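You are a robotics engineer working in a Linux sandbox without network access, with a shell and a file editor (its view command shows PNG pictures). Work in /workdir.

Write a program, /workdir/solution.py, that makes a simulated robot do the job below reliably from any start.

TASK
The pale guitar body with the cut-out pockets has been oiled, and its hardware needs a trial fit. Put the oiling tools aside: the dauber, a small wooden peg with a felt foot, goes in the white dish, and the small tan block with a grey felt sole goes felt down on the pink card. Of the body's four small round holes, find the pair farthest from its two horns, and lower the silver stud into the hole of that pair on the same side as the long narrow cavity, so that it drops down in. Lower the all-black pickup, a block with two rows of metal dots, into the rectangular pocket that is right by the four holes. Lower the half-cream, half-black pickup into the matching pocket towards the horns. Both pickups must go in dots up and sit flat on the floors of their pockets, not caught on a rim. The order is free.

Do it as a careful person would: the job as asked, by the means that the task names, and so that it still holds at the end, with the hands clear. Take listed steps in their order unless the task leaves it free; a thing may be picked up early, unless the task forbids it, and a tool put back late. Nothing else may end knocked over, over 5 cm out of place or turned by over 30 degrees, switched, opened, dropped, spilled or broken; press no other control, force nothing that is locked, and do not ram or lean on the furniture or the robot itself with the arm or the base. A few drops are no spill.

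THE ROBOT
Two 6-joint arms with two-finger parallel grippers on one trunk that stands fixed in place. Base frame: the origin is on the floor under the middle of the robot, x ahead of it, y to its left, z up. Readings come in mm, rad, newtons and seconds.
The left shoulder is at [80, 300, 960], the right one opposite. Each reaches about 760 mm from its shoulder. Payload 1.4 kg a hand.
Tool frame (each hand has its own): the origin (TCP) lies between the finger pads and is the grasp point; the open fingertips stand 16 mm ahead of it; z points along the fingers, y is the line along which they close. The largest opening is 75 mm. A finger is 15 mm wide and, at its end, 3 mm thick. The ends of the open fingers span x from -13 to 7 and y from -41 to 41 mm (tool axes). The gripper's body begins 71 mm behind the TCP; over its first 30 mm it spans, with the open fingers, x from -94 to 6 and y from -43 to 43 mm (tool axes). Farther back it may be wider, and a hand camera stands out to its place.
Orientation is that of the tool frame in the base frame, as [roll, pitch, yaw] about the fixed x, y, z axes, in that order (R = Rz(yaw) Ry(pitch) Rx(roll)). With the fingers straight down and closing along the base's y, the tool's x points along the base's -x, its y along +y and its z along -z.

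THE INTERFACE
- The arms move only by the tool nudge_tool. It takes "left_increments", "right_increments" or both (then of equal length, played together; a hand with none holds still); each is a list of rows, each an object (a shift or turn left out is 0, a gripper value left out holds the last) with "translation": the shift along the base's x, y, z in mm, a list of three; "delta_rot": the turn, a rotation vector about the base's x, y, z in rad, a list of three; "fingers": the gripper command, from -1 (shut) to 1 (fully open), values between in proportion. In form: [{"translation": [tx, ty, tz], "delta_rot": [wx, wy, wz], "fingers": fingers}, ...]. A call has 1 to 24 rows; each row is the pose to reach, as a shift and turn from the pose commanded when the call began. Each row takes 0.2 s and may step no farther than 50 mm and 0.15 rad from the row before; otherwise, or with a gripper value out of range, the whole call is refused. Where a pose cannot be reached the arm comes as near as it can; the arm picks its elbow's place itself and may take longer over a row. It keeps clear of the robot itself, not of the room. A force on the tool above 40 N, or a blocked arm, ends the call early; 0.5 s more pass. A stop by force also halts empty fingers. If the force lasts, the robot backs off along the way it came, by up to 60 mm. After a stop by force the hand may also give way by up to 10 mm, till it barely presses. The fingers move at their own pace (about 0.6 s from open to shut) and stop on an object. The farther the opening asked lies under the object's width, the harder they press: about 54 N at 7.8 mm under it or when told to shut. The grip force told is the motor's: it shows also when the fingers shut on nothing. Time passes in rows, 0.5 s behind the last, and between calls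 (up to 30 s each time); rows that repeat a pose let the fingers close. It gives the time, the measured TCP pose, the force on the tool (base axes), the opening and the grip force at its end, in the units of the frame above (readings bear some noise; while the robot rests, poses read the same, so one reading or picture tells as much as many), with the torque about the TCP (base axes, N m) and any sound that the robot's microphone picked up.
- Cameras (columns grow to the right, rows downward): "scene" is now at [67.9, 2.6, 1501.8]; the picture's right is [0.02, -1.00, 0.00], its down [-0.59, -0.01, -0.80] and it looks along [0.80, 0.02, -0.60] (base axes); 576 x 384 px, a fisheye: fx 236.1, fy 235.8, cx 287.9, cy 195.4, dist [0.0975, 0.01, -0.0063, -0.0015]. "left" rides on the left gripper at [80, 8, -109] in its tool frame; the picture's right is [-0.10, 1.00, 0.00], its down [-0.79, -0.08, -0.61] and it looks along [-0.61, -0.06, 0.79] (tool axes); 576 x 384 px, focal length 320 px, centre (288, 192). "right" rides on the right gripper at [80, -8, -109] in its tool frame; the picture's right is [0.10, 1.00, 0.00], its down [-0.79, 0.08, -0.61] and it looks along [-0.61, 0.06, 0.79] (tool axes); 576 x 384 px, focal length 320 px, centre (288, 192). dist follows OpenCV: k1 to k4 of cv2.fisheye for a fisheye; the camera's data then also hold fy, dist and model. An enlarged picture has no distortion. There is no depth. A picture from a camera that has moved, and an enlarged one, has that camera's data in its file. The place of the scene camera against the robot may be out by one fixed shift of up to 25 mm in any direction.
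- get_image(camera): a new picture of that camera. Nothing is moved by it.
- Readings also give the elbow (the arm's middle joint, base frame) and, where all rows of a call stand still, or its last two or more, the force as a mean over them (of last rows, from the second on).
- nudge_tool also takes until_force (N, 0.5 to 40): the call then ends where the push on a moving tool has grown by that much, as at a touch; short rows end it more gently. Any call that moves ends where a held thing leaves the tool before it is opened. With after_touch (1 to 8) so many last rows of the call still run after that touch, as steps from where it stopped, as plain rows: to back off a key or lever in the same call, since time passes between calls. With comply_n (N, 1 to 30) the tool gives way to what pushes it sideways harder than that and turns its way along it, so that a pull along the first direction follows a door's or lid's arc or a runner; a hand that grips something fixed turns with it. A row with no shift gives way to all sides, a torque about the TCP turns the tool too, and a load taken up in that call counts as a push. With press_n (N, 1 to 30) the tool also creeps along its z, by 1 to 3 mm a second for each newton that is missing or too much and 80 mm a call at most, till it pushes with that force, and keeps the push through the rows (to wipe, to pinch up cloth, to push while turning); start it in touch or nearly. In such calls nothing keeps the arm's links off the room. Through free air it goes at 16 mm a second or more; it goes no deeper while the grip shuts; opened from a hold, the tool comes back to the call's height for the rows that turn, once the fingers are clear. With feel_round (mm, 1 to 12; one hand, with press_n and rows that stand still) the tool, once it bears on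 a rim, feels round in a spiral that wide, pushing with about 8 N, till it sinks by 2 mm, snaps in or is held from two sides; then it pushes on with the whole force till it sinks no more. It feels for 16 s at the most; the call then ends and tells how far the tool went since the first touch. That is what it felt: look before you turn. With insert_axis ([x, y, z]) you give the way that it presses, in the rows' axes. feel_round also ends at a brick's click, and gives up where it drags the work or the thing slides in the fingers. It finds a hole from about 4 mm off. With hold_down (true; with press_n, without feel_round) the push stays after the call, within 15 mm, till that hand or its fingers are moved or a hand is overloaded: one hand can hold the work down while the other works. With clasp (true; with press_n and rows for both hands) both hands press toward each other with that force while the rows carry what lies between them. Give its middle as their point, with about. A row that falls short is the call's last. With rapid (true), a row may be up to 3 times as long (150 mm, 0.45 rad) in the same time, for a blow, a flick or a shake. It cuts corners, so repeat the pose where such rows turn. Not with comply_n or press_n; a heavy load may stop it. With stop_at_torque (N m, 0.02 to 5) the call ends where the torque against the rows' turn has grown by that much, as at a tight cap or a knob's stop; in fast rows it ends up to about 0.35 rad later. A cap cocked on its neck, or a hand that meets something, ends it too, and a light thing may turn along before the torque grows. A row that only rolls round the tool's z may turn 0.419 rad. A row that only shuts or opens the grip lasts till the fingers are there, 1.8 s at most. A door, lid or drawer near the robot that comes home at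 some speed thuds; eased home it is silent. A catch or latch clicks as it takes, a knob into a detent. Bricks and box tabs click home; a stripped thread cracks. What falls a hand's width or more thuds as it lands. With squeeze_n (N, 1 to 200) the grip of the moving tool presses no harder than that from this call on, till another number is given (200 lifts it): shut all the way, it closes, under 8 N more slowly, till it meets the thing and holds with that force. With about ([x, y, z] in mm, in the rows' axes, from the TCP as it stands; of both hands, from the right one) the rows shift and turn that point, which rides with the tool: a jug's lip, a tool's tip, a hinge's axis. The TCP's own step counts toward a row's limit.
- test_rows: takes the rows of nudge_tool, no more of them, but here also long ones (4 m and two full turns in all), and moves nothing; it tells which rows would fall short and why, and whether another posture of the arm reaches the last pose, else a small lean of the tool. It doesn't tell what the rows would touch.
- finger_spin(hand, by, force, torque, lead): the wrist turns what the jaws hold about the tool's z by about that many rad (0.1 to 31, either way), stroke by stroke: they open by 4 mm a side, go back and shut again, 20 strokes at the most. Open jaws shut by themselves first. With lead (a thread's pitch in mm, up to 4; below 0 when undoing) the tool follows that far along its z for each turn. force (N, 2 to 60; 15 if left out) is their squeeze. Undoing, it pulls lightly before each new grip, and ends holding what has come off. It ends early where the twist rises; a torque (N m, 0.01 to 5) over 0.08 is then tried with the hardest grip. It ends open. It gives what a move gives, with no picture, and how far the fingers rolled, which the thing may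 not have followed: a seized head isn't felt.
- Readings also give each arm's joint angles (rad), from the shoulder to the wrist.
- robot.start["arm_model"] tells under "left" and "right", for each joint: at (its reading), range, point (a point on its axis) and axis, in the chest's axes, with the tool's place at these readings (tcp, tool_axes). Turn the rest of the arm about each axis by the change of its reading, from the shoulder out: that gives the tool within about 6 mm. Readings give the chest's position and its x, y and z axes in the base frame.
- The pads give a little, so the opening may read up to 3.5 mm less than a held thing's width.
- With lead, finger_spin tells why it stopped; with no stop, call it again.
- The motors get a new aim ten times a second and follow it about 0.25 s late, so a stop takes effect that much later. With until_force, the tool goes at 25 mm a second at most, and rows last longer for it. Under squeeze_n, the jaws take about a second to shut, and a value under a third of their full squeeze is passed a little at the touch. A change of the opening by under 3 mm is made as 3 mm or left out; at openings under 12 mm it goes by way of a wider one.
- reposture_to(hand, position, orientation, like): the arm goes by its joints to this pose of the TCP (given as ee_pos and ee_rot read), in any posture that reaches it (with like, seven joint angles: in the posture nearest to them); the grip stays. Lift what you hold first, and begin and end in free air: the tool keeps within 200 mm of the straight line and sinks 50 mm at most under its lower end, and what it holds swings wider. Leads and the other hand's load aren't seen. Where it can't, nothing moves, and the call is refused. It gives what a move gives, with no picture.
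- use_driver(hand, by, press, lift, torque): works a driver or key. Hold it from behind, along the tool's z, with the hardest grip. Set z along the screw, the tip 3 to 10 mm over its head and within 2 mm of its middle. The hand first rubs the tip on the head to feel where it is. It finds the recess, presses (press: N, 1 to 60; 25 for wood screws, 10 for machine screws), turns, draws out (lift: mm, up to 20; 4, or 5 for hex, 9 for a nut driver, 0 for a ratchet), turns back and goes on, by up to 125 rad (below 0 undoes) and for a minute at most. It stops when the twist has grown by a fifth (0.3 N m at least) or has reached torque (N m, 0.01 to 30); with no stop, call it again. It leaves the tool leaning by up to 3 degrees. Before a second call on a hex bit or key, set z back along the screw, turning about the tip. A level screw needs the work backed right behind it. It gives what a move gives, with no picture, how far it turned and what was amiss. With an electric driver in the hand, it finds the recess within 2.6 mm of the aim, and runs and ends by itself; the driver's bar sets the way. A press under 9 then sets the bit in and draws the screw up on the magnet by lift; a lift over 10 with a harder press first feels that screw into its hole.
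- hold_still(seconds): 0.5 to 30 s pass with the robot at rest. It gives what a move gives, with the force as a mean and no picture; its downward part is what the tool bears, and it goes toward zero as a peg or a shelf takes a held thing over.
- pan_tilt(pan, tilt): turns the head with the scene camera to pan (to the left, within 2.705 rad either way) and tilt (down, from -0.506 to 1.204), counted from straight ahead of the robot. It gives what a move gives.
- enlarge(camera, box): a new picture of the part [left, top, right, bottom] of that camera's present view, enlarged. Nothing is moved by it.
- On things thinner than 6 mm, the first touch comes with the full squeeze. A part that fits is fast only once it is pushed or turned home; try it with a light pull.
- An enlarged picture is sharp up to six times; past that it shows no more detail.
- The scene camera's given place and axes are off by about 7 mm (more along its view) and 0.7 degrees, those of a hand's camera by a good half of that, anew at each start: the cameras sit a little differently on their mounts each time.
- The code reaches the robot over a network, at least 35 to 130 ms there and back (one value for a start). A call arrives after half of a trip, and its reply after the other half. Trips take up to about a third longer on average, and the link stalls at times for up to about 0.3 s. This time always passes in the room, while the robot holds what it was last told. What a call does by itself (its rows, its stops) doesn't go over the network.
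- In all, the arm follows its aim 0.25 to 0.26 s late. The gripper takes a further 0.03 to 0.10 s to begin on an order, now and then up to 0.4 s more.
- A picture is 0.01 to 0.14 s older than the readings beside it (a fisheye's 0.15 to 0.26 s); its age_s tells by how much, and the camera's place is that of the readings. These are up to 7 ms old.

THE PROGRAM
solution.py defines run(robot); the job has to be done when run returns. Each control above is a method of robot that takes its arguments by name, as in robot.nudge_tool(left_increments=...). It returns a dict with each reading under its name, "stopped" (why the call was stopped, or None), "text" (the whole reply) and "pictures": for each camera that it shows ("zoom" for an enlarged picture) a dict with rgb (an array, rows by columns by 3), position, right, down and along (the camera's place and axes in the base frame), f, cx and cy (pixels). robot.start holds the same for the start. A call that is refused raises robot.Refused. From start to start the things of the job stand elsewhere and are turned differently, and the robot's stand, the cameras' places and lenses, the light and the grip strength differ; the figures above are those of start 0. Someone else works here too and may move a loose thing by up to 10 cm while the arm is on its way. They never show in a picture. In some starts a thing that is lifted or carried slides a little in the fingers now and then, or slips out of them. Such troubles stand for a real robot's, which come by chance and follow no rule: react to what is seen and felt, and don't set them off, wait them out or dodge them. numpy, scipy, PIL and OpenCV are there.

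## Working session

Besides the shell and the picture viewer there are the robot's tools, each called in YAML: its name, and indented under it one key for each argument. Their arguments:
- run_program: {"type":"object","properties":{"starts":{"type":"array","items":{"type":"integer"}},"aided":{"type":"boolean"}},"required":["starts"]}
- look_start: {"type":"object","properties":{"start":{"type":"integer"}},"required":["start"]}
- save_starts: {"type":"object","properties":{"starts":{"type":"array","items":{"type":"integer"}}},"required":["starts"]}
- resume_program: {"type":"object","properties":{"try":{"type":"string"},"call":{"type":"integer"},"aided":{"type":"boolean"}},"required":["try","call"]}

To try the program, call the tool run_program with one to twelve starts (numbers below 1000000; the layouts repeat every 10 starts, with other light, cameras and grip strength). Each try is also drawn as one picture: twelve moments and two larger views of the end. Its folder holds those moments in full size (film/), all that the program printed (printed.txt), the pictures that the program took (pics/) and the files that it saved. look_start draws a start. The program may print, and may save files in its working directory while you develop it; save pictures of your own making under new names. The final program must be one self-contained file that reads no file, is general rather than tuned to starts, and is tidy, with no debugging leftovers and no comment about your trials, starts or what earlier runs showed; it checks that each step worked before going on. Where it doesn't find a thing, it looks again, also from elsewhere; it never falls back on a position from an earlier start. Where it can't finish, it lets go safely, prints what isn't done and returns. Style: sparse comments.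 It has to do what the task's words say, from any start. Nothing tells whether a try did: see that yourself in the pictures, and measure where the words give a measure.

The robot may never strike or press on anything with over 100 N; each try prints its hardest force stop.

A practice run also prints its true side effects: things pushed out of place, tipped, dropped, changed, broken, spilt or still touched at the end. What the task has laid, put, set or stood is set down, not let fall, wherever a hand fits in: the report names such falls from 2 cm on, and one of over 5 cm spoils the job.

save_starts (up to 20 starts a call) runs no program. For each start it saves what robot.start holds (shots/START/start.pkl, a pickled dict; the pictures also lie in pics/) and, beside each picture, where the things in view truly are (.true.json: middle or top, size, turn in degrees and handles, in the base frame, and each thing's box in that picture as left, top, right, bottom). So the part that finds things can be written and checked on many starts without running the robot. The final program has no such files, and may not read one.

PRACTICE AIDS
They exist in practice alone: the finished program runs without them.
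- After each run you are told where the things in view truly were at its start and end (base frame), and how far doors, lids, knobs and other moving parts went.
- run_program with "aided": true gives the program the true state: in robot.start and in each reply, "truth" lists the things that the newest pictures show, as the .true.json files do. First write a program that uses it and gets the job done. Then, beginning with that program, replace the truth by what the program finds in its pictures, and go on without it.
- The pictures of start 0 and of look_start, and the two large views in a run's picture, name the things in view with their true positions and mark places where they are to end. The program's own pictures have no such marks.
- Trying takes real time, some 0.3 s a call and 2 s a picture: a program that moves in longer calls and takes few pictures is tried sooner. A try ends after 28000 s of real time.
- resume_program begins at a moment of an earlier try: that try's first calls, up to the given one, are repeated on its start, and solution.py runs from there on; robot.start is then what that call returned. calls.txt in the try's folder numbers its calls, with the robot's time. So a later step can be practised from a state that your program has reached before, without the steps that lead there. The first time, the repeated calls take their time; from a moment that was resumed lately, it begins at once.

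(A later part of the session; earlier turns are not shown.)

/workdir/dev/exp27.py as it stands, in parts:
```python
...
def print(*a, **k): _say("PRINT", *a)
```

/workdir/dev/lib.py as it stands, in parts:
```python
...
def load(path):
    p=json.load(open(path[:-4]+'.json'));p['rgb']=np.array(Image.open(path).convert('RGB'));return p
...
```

run_program:
  starts: [105,106,107,108,109,110]

```text
start 105: the program ran to its end; ended at 492 s after 393 calls; force stops 0; side effects: none; picture: runs/066_start105/film.png
truly, at the start (base frame, mm): lower tailpiece hole top [522.0, 28.0, 916.0], turned -15.0 degrees; felt oil dauber middle [564.0, -163.0, 943.0], turned -90.0 degrees; white oil dish middle [591.0, -431.0, 918.0], turned -80.0 degrees; felt waxing block middle [530.0, 140.0, 958.0], turned -90.0 degrees; build card middle [439.0, 428.0, 901.0], turned 177.0 degrees; black pickup middle [468.0, 315.0, 910.0], turned 127.0 degrees; bridge pickup pocket top [563.0, -55.0, 924.0], turned -90.0 degrees; cream striped pickup middle [460.0, -270.0, 910.0], turned -90.0 degrees; neck pickup pocket top [564.0, -153.0, 924.0], turned -90.0 degrees; tool drawer middle [600.0, 370.0, 740.0], slid to 0.0 (shut 0.0, open 360.0); hardware drawer middle [600.0, -410.0, 740.0], slid to 0.0 (shut 0.0, open 360.0); guitar body middle [569.0, -56.0, 921.0], turned -90.0 degrees; drilled stud holder middle [705.0, -400.0, 911.0], turned -108.0 degrees; clamp drawer middle [600.0, -20.0, 740.0], slid to 0.0 (shut 0.0, open 360.0)
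truly, at the end (base frame, mm): bridge stud middle [522.0, 28.0, 934.0], turned -61.0 degrees; lower tailpiece hole top [522.0, 28.0, 916.0], turned -15.0 degrees; felt oil dauber middle [593.0, -430.0, 936.0], turned -118.0 degrees; white oil dish middle [591.0, -431.0, 918.0], turned -79.0 degrees; felt waxing block middle [440.0, 427.0, 918.0], turned -3.0 degrees; build card middle [439.0, 428.0, 901.0], turned 177.0 degrees; black pickup middle [563.0, -57.0, 934.0], turned 91.0 degrees; bridge pickup pocket top [563.0, -55.0, 924.0], turned -90.0 degrees; cream striped pickup middle [565.0, -154.0, 934.0], turned -89.0 degrees; neck pickup pocket top [564.0, -153.0, 924.0], turned -90.0 degrees
truly, parts that move: tool drawer slides from 0 (shut) to 360 (open) mm: 0 at the start, 0 to 0 on the way, 0 at the end; hardware drawer slides from 0 (shut) to 360 (open) mm: 0 at the start, 0 to 0 on the way, 0 at the end; clamp drawer slides from 0 (shut) to 360 (open) mm: 0 at the start, 0 to 0 on the way, 0 at the end; maple board middle fret slides from 0 (shut) to 2 (open) mm: 0 at the start, 0 to 0 on the way, 0 at the end; bench scale tare button slides from 0 (shut) to 2 (open) mm: -0 at the start, -0 to -0 on the way, -0 at the end
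Everything is in place.

start 106: the program ran to its end; ended at 509 s after 416 calls; force stops 0; side effects: none; picture: runs/066_start106/film.png
truly, at the start (base frame, mm): lower tailpiece hole top [572.0, -22.0, 916.0], turned -15.0 degrees; felt oil dauber middle [614.0, -213.0, 943.0], turned -90.0 degrees; felt waxing block middle [580.0, 90.0, 958.0], turned -90.0 degrees; build card middle [633.0, 349.0, 901.0], turned 88.0 degrees; black pickup middle [686.0, 230.0, 910.0], turned -19.0 degrees; bridge pickup pocket top [613.0, -105.0, 924.0], turned -90.0 degrees; neck pickup pocket top [614.0, -203.0, 924.0], turned -90.0 degrees; tool drawer middle [650.0, 320.0, 740.0], slid to 0.0 (shut 0.0, open 360.0); hardware drawer middle [650.0, -460.0, 740.0], slid to 0.0 (shut 0.0, open 360.0); guitar body middle [619.0, -106.0, 921.0], turned -90.0 degrees; clamp drawer middle [650.0, -70.0, 740.0], slid to 0.0 (shut 0.0, open 360.0); drilled stud holder middle [755.0, -450.0, 911.0], turned -108.0 degrees; wooden mallet middle [762.0, 455.0, 930.0], turned 88.0 degrees
truly, at the end (base frame, mm): lower tailpiece hole top [572.0, -22.0, 916.0], turned -15.0 degrees; felt oil dauber middle [637.0, -384.0, 936.0], turned -107.0 degrees; white oil dish middle [636.0, -383.0, 918.0], turned -77.0 degrees; felt waxing block middle [635.0, 349.0, 918.0], turned -92.0 degrees; build card middle [635.0, 349.0, 901.0], turned 88.0 degrees; black pickup middle [741.0, 241.0, 917.0], turned 28.0 degrees; bridge pickup pocket top [613.0, -105.0, 924.0], turned -90.0 degrees; cream striped pickup middle [617.0, -203.0, 934.0], turned -89.0 degrees; neck pickup pocket top [614.0, -203.0, 924.0], turned -90.0 degrees
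truly, parts that move: tool drawer slides from 0 (shut) to 360 (open) mm: 0 at the start, 0 to 0 on the way, 0 at the end; hardware drawer slides from 0 (shut) to 360 (open) mm: 0 at the start, 0 to 0 on the way, 0 at the end; clamp drawer slides from 0 (shut) to 360 (open) mm: 0 at the start, 0 to 0 on the way, 0 at the end; rosewood board middle fret slides from 0 (shut) to 2 (open) mm: 0 at the start, 0 to 0 on the way, 0 at the end; bench scale tare button slides from 0 (shut) to 2 (open) mm: -0 at the start, -0 to -0 on the way, -0 at the end
the left arm was stopped: stopped in row 1 (left hand): the held thing left the tool; the commanded pose is now the measured one
the black pickup slipped out of the fingers
no arm can right the black pickup
no arm can right the black pickup
no arm can right the black pickup
no arm can right the black pickup
Not in place: black pickup

start 107: the program ran to its end; ended at 463 s after 388 calls; force stops 0; side effects: none; picture: runs/066_start107/film.png
truly, at the start (base frame, mm): lower tailpiece hole top [522.0, 28.0, 916.0], turned -15.0 degrees; felt oil dauber middle [564.0, -163.0, 943.0], turned -90.0 degrees; felt waxing block middle [530.0, 140.0, 958.0], turned -90.0 degrees; build card middle [482.0, 449.0, 901.0], turned 67.0 degrees; black pickup middle [612.0, 243.0, 910.0], turned 103.0 degrees; bridge pickup pocket top [563.0, -55.0, 924.0], turned -90.0 degrees; cream striped pickup middle [460.0, -270.0, 910.0], turned -90.0 degrees; neck pickup pocket top [564.0, -153.0, 924.0], turned -90.0 degrees; tool drawer middle [600.0, 370.0, 740.0], slid to 0.0 (shut 0.0, open 360.0); hardware drawer middle [600.0, -410.0, 740.0], slid to 0.0 (shut 0.0, open 360.0); guitar body middle [569.0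, -56.0, 921.0], turned -90.0 degrees; drilled stud holder middle [705.0, -400.0, 911.0], turned -108.0 degrees; clamp drawer middle [600.0, -20.0, 740.0], slid to 0.0 (shut 0.0, open 360.0)
truly, at the end (base frame, mm): bridge stud middle [522.0, 28.0, 934.0], turned -63.0 degrees; lower tailpiece hole top [522.0, 28.0, 916.0], turned -15.0 degrees; felt oil dauber middle [499.0, -394.0, 936.0], turned -115.0 degrees; white oil dish middle [497.0, -395.0, 918.0], turned -118.0 degrees; felt waxing block middle [482.0, 448.0, 918.0], turned -113.0 degrees; build card middle [482.0, 449.0, 901.0], turned 67.0 degrees; black pickup middle [563.0, -56.0, 934.0], turned 92.0 degrees; bridge pickup pocket top [563.0, -55.0, 924.0], turned -90.0 degrees; cream striped pickup middle [566.0, -153.0, 934.0], turned -88.0 degrees; neck pickup pocket top [564.0, -153.0, 924.0], turned -90.0 degrees
truly, parts that move: tool drawer slides from 0 (shut) to 360 (open) mm: 0 at the start, 0 to 0 on the way, 0 at the end; hardware drawer slides from 0 (shut) to 360 (open) mm: 0 at the start, 0 to 0 on the way, 0 at the end; clamp drawer slides from 0 (shut) to 360 (open) mm: 0 at the start, 0 to 0 on the way, 0 at the end; maple board middle fret slides from 0 (shut) to 2 (open) mm: 0 at the start, 0 to 0 on the way, 0 at the end; bench scale tare button slides from 0 (shut) to 2 (open) mm: -0 at the start, -0 to -0 on the way, -0 at the end
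Everything is in place.

start 108: the program ran to its end; ended at 441 s after 346 calls; force stops 0; side effects: none; picture: runs/066_start108/film.png
truly, at the start (base frame, mm): lower tailpiece hole top [522.0, 78.0, 916.0], turned -15.0 degrees; felt oil dauber middle [564.0, -113.0, 943.0], turned -90.0 degrees; felt waxing block middle [530.0, 190.0, 958.0], turned -90.0 degrees; build card middle [447.0, 302.0, 901.0], turned 76.0 degrees; black pickup middle [559.0, 351.0, 910.0], turned 31.0 degrees; bridge pickup pocket top [563.0, -5.0, 924.0], turned -90.0 degrees; cream striped pickup middle [460.0, -220.0, 910.0], turned -90.0 degrees; neck pickup pocket top [564.0, -103.0, 924.0], turned -90.0 degrees; hardware drawer middle [600.0, -360.0, 740.0], slid to 0.0 (shut 0.0, open 360.0); tool drawer middle [600.0, 420.0, 740.0], slid to 0.0 (shut 0.0, open 360.0); guitar body middle [569.0, -6.0, 921.0], turned -90.0 degrees; drilled stud holder middle [705.0, -350.0, 911.0], turned -108.0 degrees; clamp drawer middle [600.0, 30.0, 740.0], slid to 0.0 (shut 0.0, open 360.0)
truly, at the end (base frame, mm): bridge stud middle [522.0, 78.0, 934.0], turned -63.0 degrees; lower tailpiece hole top [522.0, 78.0, 916.0], turned -15.0 degrees; felt oil dauber middle [586.0, -450.0, 936.0], turned -126.0 degrees; white oil dish middle [584.0, -450.0, 918.0], turned 3.0 degrees; felt waxing block middle [447.0, 302.0, 918.0], turned -104.0 degrees; build card middle [447.0, 302.0, 901.0], turned 76.0 degrees; black pickup middle [563.0, -4.0, 934.0], turned 91.0 degrees; bridge pickup pocket top [563.0, -5.0, 924.0], turned -90.0 degrees; cream striped pickup middle [564.0, -107.0, 934.0], turned -89.0 degrees; neck pickup pocket top [564.0, -103.0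, 924.0], turned -90.0 degrees; wooden mallet middle [712.0, 555.0, 930.0], turned 88.0 degrees
truly, parts that move: hardware drawer slides from 0 (shut) to 360 (open) mm: 0 at the start, 0 to 0 on the way, 0 at the end; tool drawer slides from 0 (shut) to 360 (open) mm: 0 at the start, 0 to 0 on the way, 0 at the end; clamp drawer slides from 0 (shut) to 360 (open) mm: 0 at the start, 0 to 0 on the way, 0 at the end; maple board middle fret slides from 0 (shut) to 2 (open) mm: 0 at the start, 0 to 0 on the way, 0 at the end; rosewood board middle fret slides from 0 (shut) to 2 (open) mm: 0 at the start, 0 to 0 on the way, 0 at the end; bench scale tare button slides from 0 (shut) to 2 (open) mm: -0 at the start, -0 to -0 on the way, -0 at the end
Everything is in place.

start 109: the program ran to its end; ended at 438 s after 360 calls; force stops 0; side effects: none; picture: runs/066_start109/film.png
truly, at the start (base frame, mm): lower tailpiece hole top [522.0, 28.0, 916.0], turned -15.0 degrees; felt oil dauber middle [564.0, -163.0, 943.0], turned -90.0 degrees; white oil dish middle [547.0, -370.0, 918.0], turned -52.0 degrees; felt waxing block middle [530.0, 140.0, 958.0], turned -90.0 degrees; build card middle [447.0, 485.0, 901.0], turned -134.0 degrees; black pickup middle [469.0, 287.0, 910.0], turned -159.0 degrees; bridge pickup pocket top [563.0, -55.0, 924.0], turned -90.0 degrees; cream striped pickup middle [460.0, -270.0, 910.0], turned -90.0 degrees; neck pickup pocket top [564.0, -153.0, 924.0], turned -90.0 degrees; tool drawer middle [600.0, 370.0, 740.0], slid to 0.0 (shut 0.0, open 360.0); hardware drawer middle [600.0, -410.0, 740.0], slid to 0.0 (shut 0.0, open 360.0); guitar body middle [569.0, -56.0, 921.0], turned -90.0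 degrees; drilled stud holder middle [705.0, -400.0, 911.0], turned -108.0 degrees; clamp drawer middle [600.0, -20.0, 740.0], slid to 0.0 (shut 0.0, open 360.0)
truly, at the end (base frame, mm): bridge stud middle [522.0, 28.0, 934.0], turned -61.0 degrees; lower tailpiece hole top [522.0, 28.0, 916.0], turned -15.0 degrees; felt oil dauber middle [550.0, -371.0, 936.0], turned -113.0 degrees; white oil dish middle [547.0, -370.0, 918.0], turned -52.0 degrees; felt waxing block middle [447.0, 485.0, 918.0], turned -134.0 degrees; build card middle [447.0, 485.0, 901.0], turned -134.0 degrees; black pickup middle [564.0, -56.0, 934.0], turned -89.0 degrees; bridge pickup pocket top [563.0, -55.0, 924.0], turned -90.0 degrees; cream striped pickup middle [566.0, -154.0, 934.0], turned -89.0 degrees; neck pickup pocket top [564.0, -153.0, 924.0], turned -90.0 degrees
truly, parts that move: tool drawer slides from 0 (shut) to 360 (open) mm: 0 at the start, 0 to 0 on the way, 0 at the end; hardware drawer slides from 0 (shut) to 360 (open) mm: 0 at the start, 0 to 0 on the way, 0 at the end; clamp drawer slides from 0 (shut) to 360 (open) mm: 0 at the start, 0 to 0 on the way, 0 at the end; maple board middle fret slides from 0 (shut) to 2 (open) mm: 0 at the start, 0 to 0 on the way, 0 at the end; rosewood board middle fret slides from 0 (shut) to 2 (open) mm: 0 at the start, 0 to 0 on the way, 0 at the end; bench scale tare button slides from 0 (shut) to 2 (open) mm: -0 at the start, -0 to -0 on the way, -0 at the end
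Everything is in place.

start 110: the program ran to its end; ended at 513 s after 398 calls; force stops 0; side effects: none; picture: runs/066_start110/film.png
truly, at the start (base frame, mm): bridge stud middle [600.0, -250.0, 918.0], turned -90.0 degrees; lower tailpiece hole top [572.0, 28.0, 916.0], turned -15.0 degrees; felt oil dauber middle [614.0, -163.0, 943.0], turned -90.0 degrees; white oil dish middle [670.0, -356.0, 918.0], turned 178.0 degrees; felt waxing block middle [580.0, 140.0, 958.0], turned -90.0 degrees; build card middle [491.0, 444.0, 901.0], turned -108.0 degrees; black pickup middle [562.0, 267.0, 910.0], turned 22.0 degrees; bridge pickup pocket top [613.0, -55.0, 924.0], turned -90.0 degrees; cream striped pickup middle [510.0, -270.0, 910.0], turned -90.0 degrees; neck pickup pocket top [614.0, -153.0, 924.0], turned -90.0 degrees; tool drawer middle [650.0, 370.0, 740.0], slid to 0.0 (shut 0.0, open 360.0); hardware drawer middle [650.0, -410.0, 740.0], slid to 0.0 (shut 0.0, open 360.0); drilled stud holder middle [755.0, -400.0, 911.0], turned -108.0 degrees; guitar body middle [619.0, -56.0, 921.0], turned -90.0 degrees; clamp drawer middle [650.0, -20.0, 740.0], slid to 0.0 (shut 0.0, open 360.0)
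truly, at the end (base frame, mm): bridge stud middle [572.0, 28.0, 934.0], turned -65.0 degrees; lower tailpiece hole top [572.0, 28.0, 916.0], turned -15.0 degrees; felt oil dauber middle [671.0, -357.0, 936.0], turned -109.0 degrees; white oil dish middle [670.0, -356.0, 918.0], turned 178.0 degrees; felt waxing block middle [491.0, 444.0, 918.0], turned -108.0 degrees; build card middle [492.0, 444.0, 901.0], turned -108.0 degrees; black pickup middle [612.0, -57.0, 934.0], turned 91.0 degrees; bridge pickup pocket top [613.0, -55.0, 924.0], turned -90.0 degrees; cream striped pickup middle [619.0, -153.0, 934.0], turned -89.0 degrees; neck pickup pocket top [614.0, -153.0, 924.0], turned -90.0 degrees
truly, parts that move: tool drawer slides from 0 (shut) to 360 (open) mm: 0 at the start, 0 to 0 on the way, 0 at the end; hardware drawer slides from 0 (shut) to 360 (open) mm: 0 at the start, 0 to 0 on the way, 0 at the end; clamp drawer slides from 0 (shut) to 360 (open) mm: 0 at the start, 0 to 0 on the way, 0 at the end; maple board middle fret slides from 0 (shut) to 2 (open) mm: 0 at the start, 0 to 0 on the way, 0 at the end; rosewood board middle fret slides from 0 (shut) to 2 (open) mm: 0 at the start, 0 to 0 on the way, 0 at the end; bench scale tare button slides from 0 (shut) to 2 (open) mm: -0 at the start, -0 to -0 on the way, -0 at the end
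Everything is in place.
```

```bash
cd /workdir/runs/066_start106; ls; grep -n "hold_still\|pan_tilt\|stop" calls.txt | cut -c1-160; ls film; head -c 600 printed.txt
```

```text
calls.txt
film
film.png
pics
printed.txt
solution.py
5:5 13.4 s pan_tilt
61:61 105.0 s pan_tilt
100:100 149.7 s pan_tilt
158:158 207.4 s pan_tilt
190:190 244.4 s hold_still
194:194 253.8 s pan_tilt
209:209 278.6 s pan_tilt
267:267 364.1 s pan_tilt
323:323 431.0 s pan_tilt
365:365 479.8 s pan_tilt
378:378 488.7 s pan_tilt
391:391 497.1 s pan_tilt
404:404 506.3 s pan_tilt
00_0s.png
01_19s.png
02_66s.png
03_91s.png
04_131s.png
05_159s.png
06_221s.png
07_268s.png
08_364s.png
09_431s.png
10_497s.png
11_509s.png
the left arm was stopped: stopped in row 1 (left hand): the held thing left the tool; the commanded pose is now the measured one
the black pickup slipped out of the fingers
no arm can right the black pickup
no arm can right the black pickup
no arm can right the black pickup
no arm can right the black pickup
Not in place: black pickup
```

View /workdir/runs/066_start106/film.png

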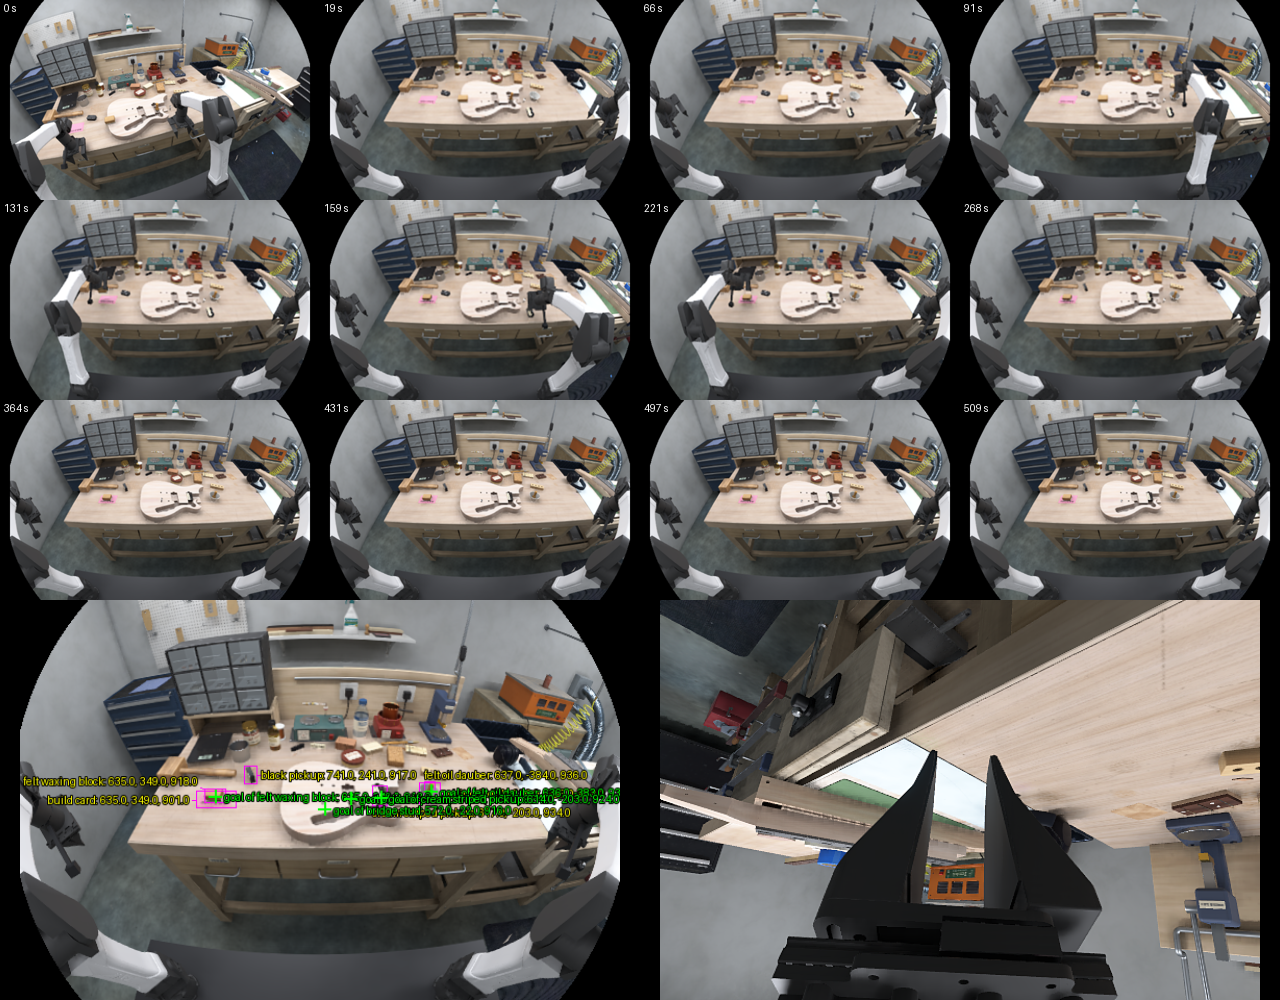

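```bash
cd /workdir/runs/066_start106; sed -n 170,194p calls.txt | cut -c1-100 | paste - - - ; ls pics | grep -E "^(19[0-9]|20[0-9]|21[0-9]|22[0-5])_.*png" | tr '\n' ' '; cd /workdir/dev; python3 - <<'E'
import glob,json,cv2,numpy as np
fs=[f for f in sorted(glob.glob('/workdir/runs/066_start106/pics/*.json'))]
out=[]
for f in fs:
    j=json.load(open(f));n=int(f.split('/')[-1][:3])
    if 185<n<235: print(f.split('/')[-1][:-5],[round(x) for x in j['position']],round(j['f']),end=' | ')
E
```

```text
170 210.7 s enlarge	171 220.7 s nudge_tool	172 222.3 s nudge_tool
173 222.4 s get_image	174 222.6 s enlarge	175 224.7 s nudge_tool
176 226.1 s nudge_tool	177 226.2 s enlarge	178 227.8 s nudge_tool
179 228.0 s enlarge	180 229.5 s nudge_tool	181 231.0 s nudge_tool
182 232.4 s nudge_tool	183 233.8 s nudge_tool	184 235.3 s nudge_tool
185 236.7 s nudge_tool	186 238.1 s nudge_tool	187 239.8 s nudge_tool
188 241.5 s nudge_tool	189 242.8 s nudge_tool	190 244.4 s hold_still
191 245.9 s nudge_tool	192 251.3 s nudge_tool	193 252.7 s nudge_tool
194 253.8 s pan_tilt		
190_zoom.png 191_zoom.png 192_zoom.png 193_zoom.png 194_zoom.png 195_zoom.png 199_left.png 200_zoom.png 203_zoom.png 205_zoom.png 223_scene.png 224_zoom.png 225_zoom.png 186_zoom [58, 0, 1484] 710 | 187_zoom [58, 0, 1484] 663 | 188_zoom [58, 0, 1484] 664 | 189_zoom [58, 0, 1484] 1615 | 190_zoom [58, 0, 1484] 1622 | 191_zoom [58, 0, 1484] 1785 | 192_zoom [58, 0, 1484] 1748 | 193_zoom [58, 0, 1484] 1700 | 194_zoom [58, 0, 1484] 1615 | 195_zoom [58, 0, 1484] 1626 | 199_left [535, 297, 998] 320 | 200_zoom [535, 297, 998] 909 | 203_zoom [550, 290, 963] 820 | 205_zoom [560, 286, 946] 763 | 223_scene [58, 0, 1484] 236 | 224_zoom [58, 0, 1484] 716 | 225_zoom [58, 0, 1484] 710 | 226_zoom [58, 0, 1484] 663 | 227_zoom [58, 0, 1484] 664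 | 228_zoom [58, 0, 1484] 1615 | 229_zoom [58, 0, 1484] 1622 | 230_zoom [58, 0, 1484] 1785 | 231_zoom [58, 0, 1484] 1841 | 232_zoom [58, 0, 1484] 1732 | 233_zoom [58, 0, 1484] 1712 | 
```

```bash
cd /workdir/dev; python3 - <<'E'
import cv2,numpy as np
P='/workdir/runs/066_start106/pics/'
ims=[cv2.resize(cv2.imread(P+n+'.png'),(576,384)) for n in ('199_left','203_zoom','205_zoom','232_zoom')]
cv2.imwrite('v.png',np.vstack([np.hstack(ims[:2]),np.hstack(ims[2:])]))
E
for r in $(ls -d ../runs/*start*6 | tail -8); do [ -f $r/trace.txt ] && { echo $r; grep -m1 "choose black" $r/trace.txt | cut -c1-200; }; done
```

```text
../runs/050_start86
choose black pickup ('left', '0.3 0.4', '[ 31.5 343.7 -18.6] head -42.6 tilt 45.0 roll -0.0', '[-114.   149.7   23.4] head 19.1 tilt 45.0 roll 0.0', '[-108.3  151.6   -0. ] yaw 19.1 lean 0.0')
../runs/051_start86
../runs/052_start86
choose black pickup ('left', '0.7 0.7', '[ 67.3 336.4 -18.9] head -19.6 tilt 47.5 roll 0.0', '[-48.1  95.5  23.1] head -50.9 tilt 47.5 roll -0.0', '[-44.2  90.7   0. ] yaw 39.1 lean 0.0')
../runs/054_start206
../runs/056_start206
choose black pickup ('left', '0.7 0.7', '[ 65.1 338.1 -18.9] head -19.5 tilt 47.5 roll 0.0', '[-46.5  94.8  23.1] head -50.1 tilt 47.5 roll 0.0', '[-42.5  90.1  -0. ] yaw 39.9 lean 0.0')
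../runs/060_start206
choose black pickup ('left', '0.7 0.7', '[ 64.9 337.8 -19. ] head -19.5 tilt 47.5 roll 0.0', '[-46.5  94.8  23.1] head -50.1 tilt 47.5 roll 0.0', '[-42.5  90.1  -0. ] yaw 39.9 lean 0.0')
```

View /workdir/dev/v.png

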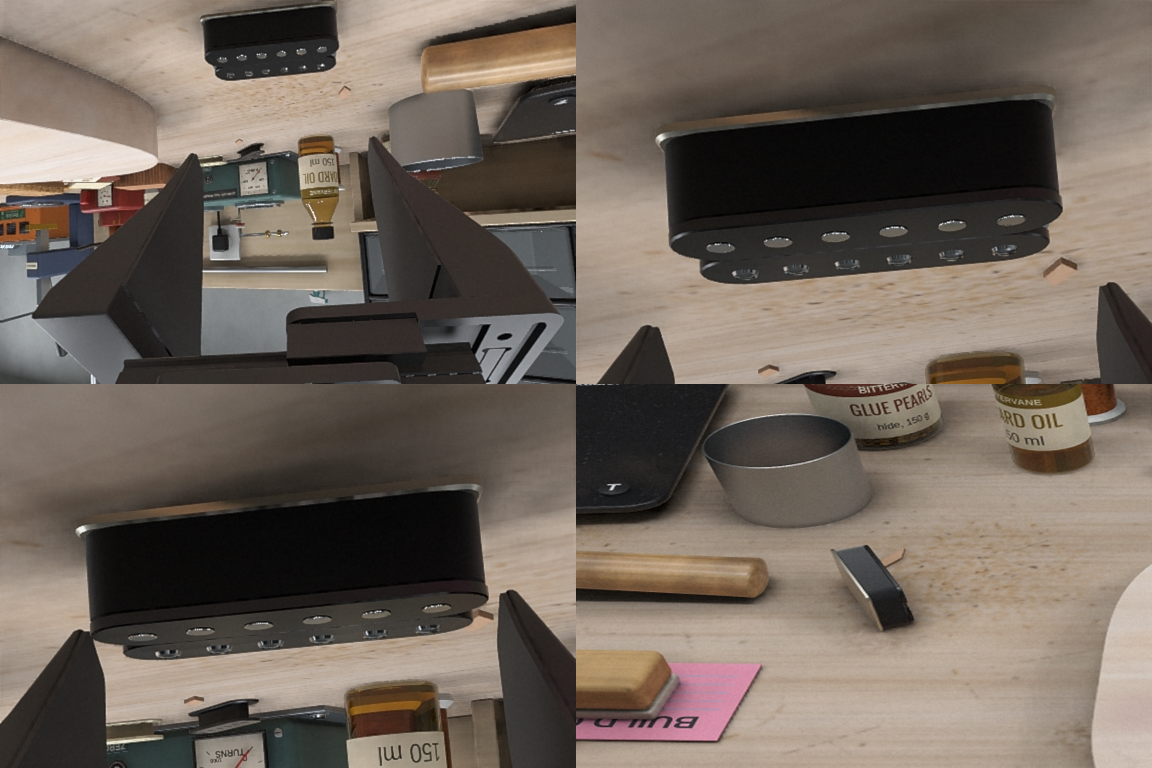

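```bash
cd /workdir/dev; ls; wc -l parts/*.py; ls /workdir | head -50; ls -d /workdir/*/066* 2>/dev/null
```

```text
__pycache__
ba0.pkl
ba1.pkl
ba2.pkl
ba_guitar.py
ba_guitar2.py
build.sh
cams.pkl
drop.py
drops
ed.py
ex.py
exp1.py
exp10.py
exp11.py
exp12.py
exp13.py
exp14.py
exp15.py
exp16.py
exp17.py
exp18.py
exp19.py
exp2.py
exp20.py
exp21.py
exp22.py
exp23.py
exp24.py
exp25.py
exp26.py
exp27.py
exp3.py
exp4.py
exp5.py
exp6.py
exp7.py
exp8.py
exp9.py
expc.py
eyes.pkl
fall0.pkl
fall0.py
final_v1.py
final_v2.py
final_v3_candidate.py
finger_ba.py
fr1.py
fr2.py
fr3.py
fr4.pkl
fr4.py
fr5.py
fr6.py
h1.pkl
h2.pkl
h3.pkl
h4.pkl
h5.pkl
h6.pkl
kin0.py
last_solution.py
lib.py
mkmodels.py
mkplans.py
models_src.py
mont.py
norm_guitar.py
off.py
outline.txt
outline2.txt
parts
parts_old_1
parts_old_10
parts_old_11
parts_old_12
parts_old_2
parts_old_3
parts_old_4
parts_old_5
parts_old_6
parts_old_7
parts_old_8
parts_old_9
plans
plot.py
reg.py
res.py
s2.sh
show.py
summ.py
sw.pkl
sw2.pkl
t1.py
t10.py
t11.py
t12.py
t13.py
t14.py
t15.py
t16.py
t17.py
t18.py
t19.py
t2.py
t20.py
t21.py
t22.py
t23.py
t24.py
t25.py
t26.py
t27.py
t28.py
t29.py
t3.py
t30.py
t31.log
t31.out
t31.py
t32.py
t33.py
t34.py
t35.py
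t36.py
t37.py
t38.py
t39.py
t4.py
t40.py
t41.pkl
t41.py
t42.py
t43.py
t44.py
t45.py
t46.py
t47.py
t48.py
t49.py
t5.py
t50.py
t51.py
t52.py
t53.py
t6.py
t7.py
t8.py
t9.py
tints.pkl
tracer.py
truth.pkl
v.png
vis0.py
  125 parts/a_geom.py
  219 parts/c_vision.py
  145 parts/d_models.py
  261 parts/e_arm.py
  437 parts/f_world.py
  534 parts/g_job.py
 1721 total
dev
m.png
m0.png
m1.png
m2.png
pics
runs
shots
solution.py
start0
/workdir/runs/066_start105
/workdir/runs/066_start106
/workdir/runs/066_start107
/workdir/runs/066_start108
/workdir/runs/066_start109
/workdir/runs/066_start110
```

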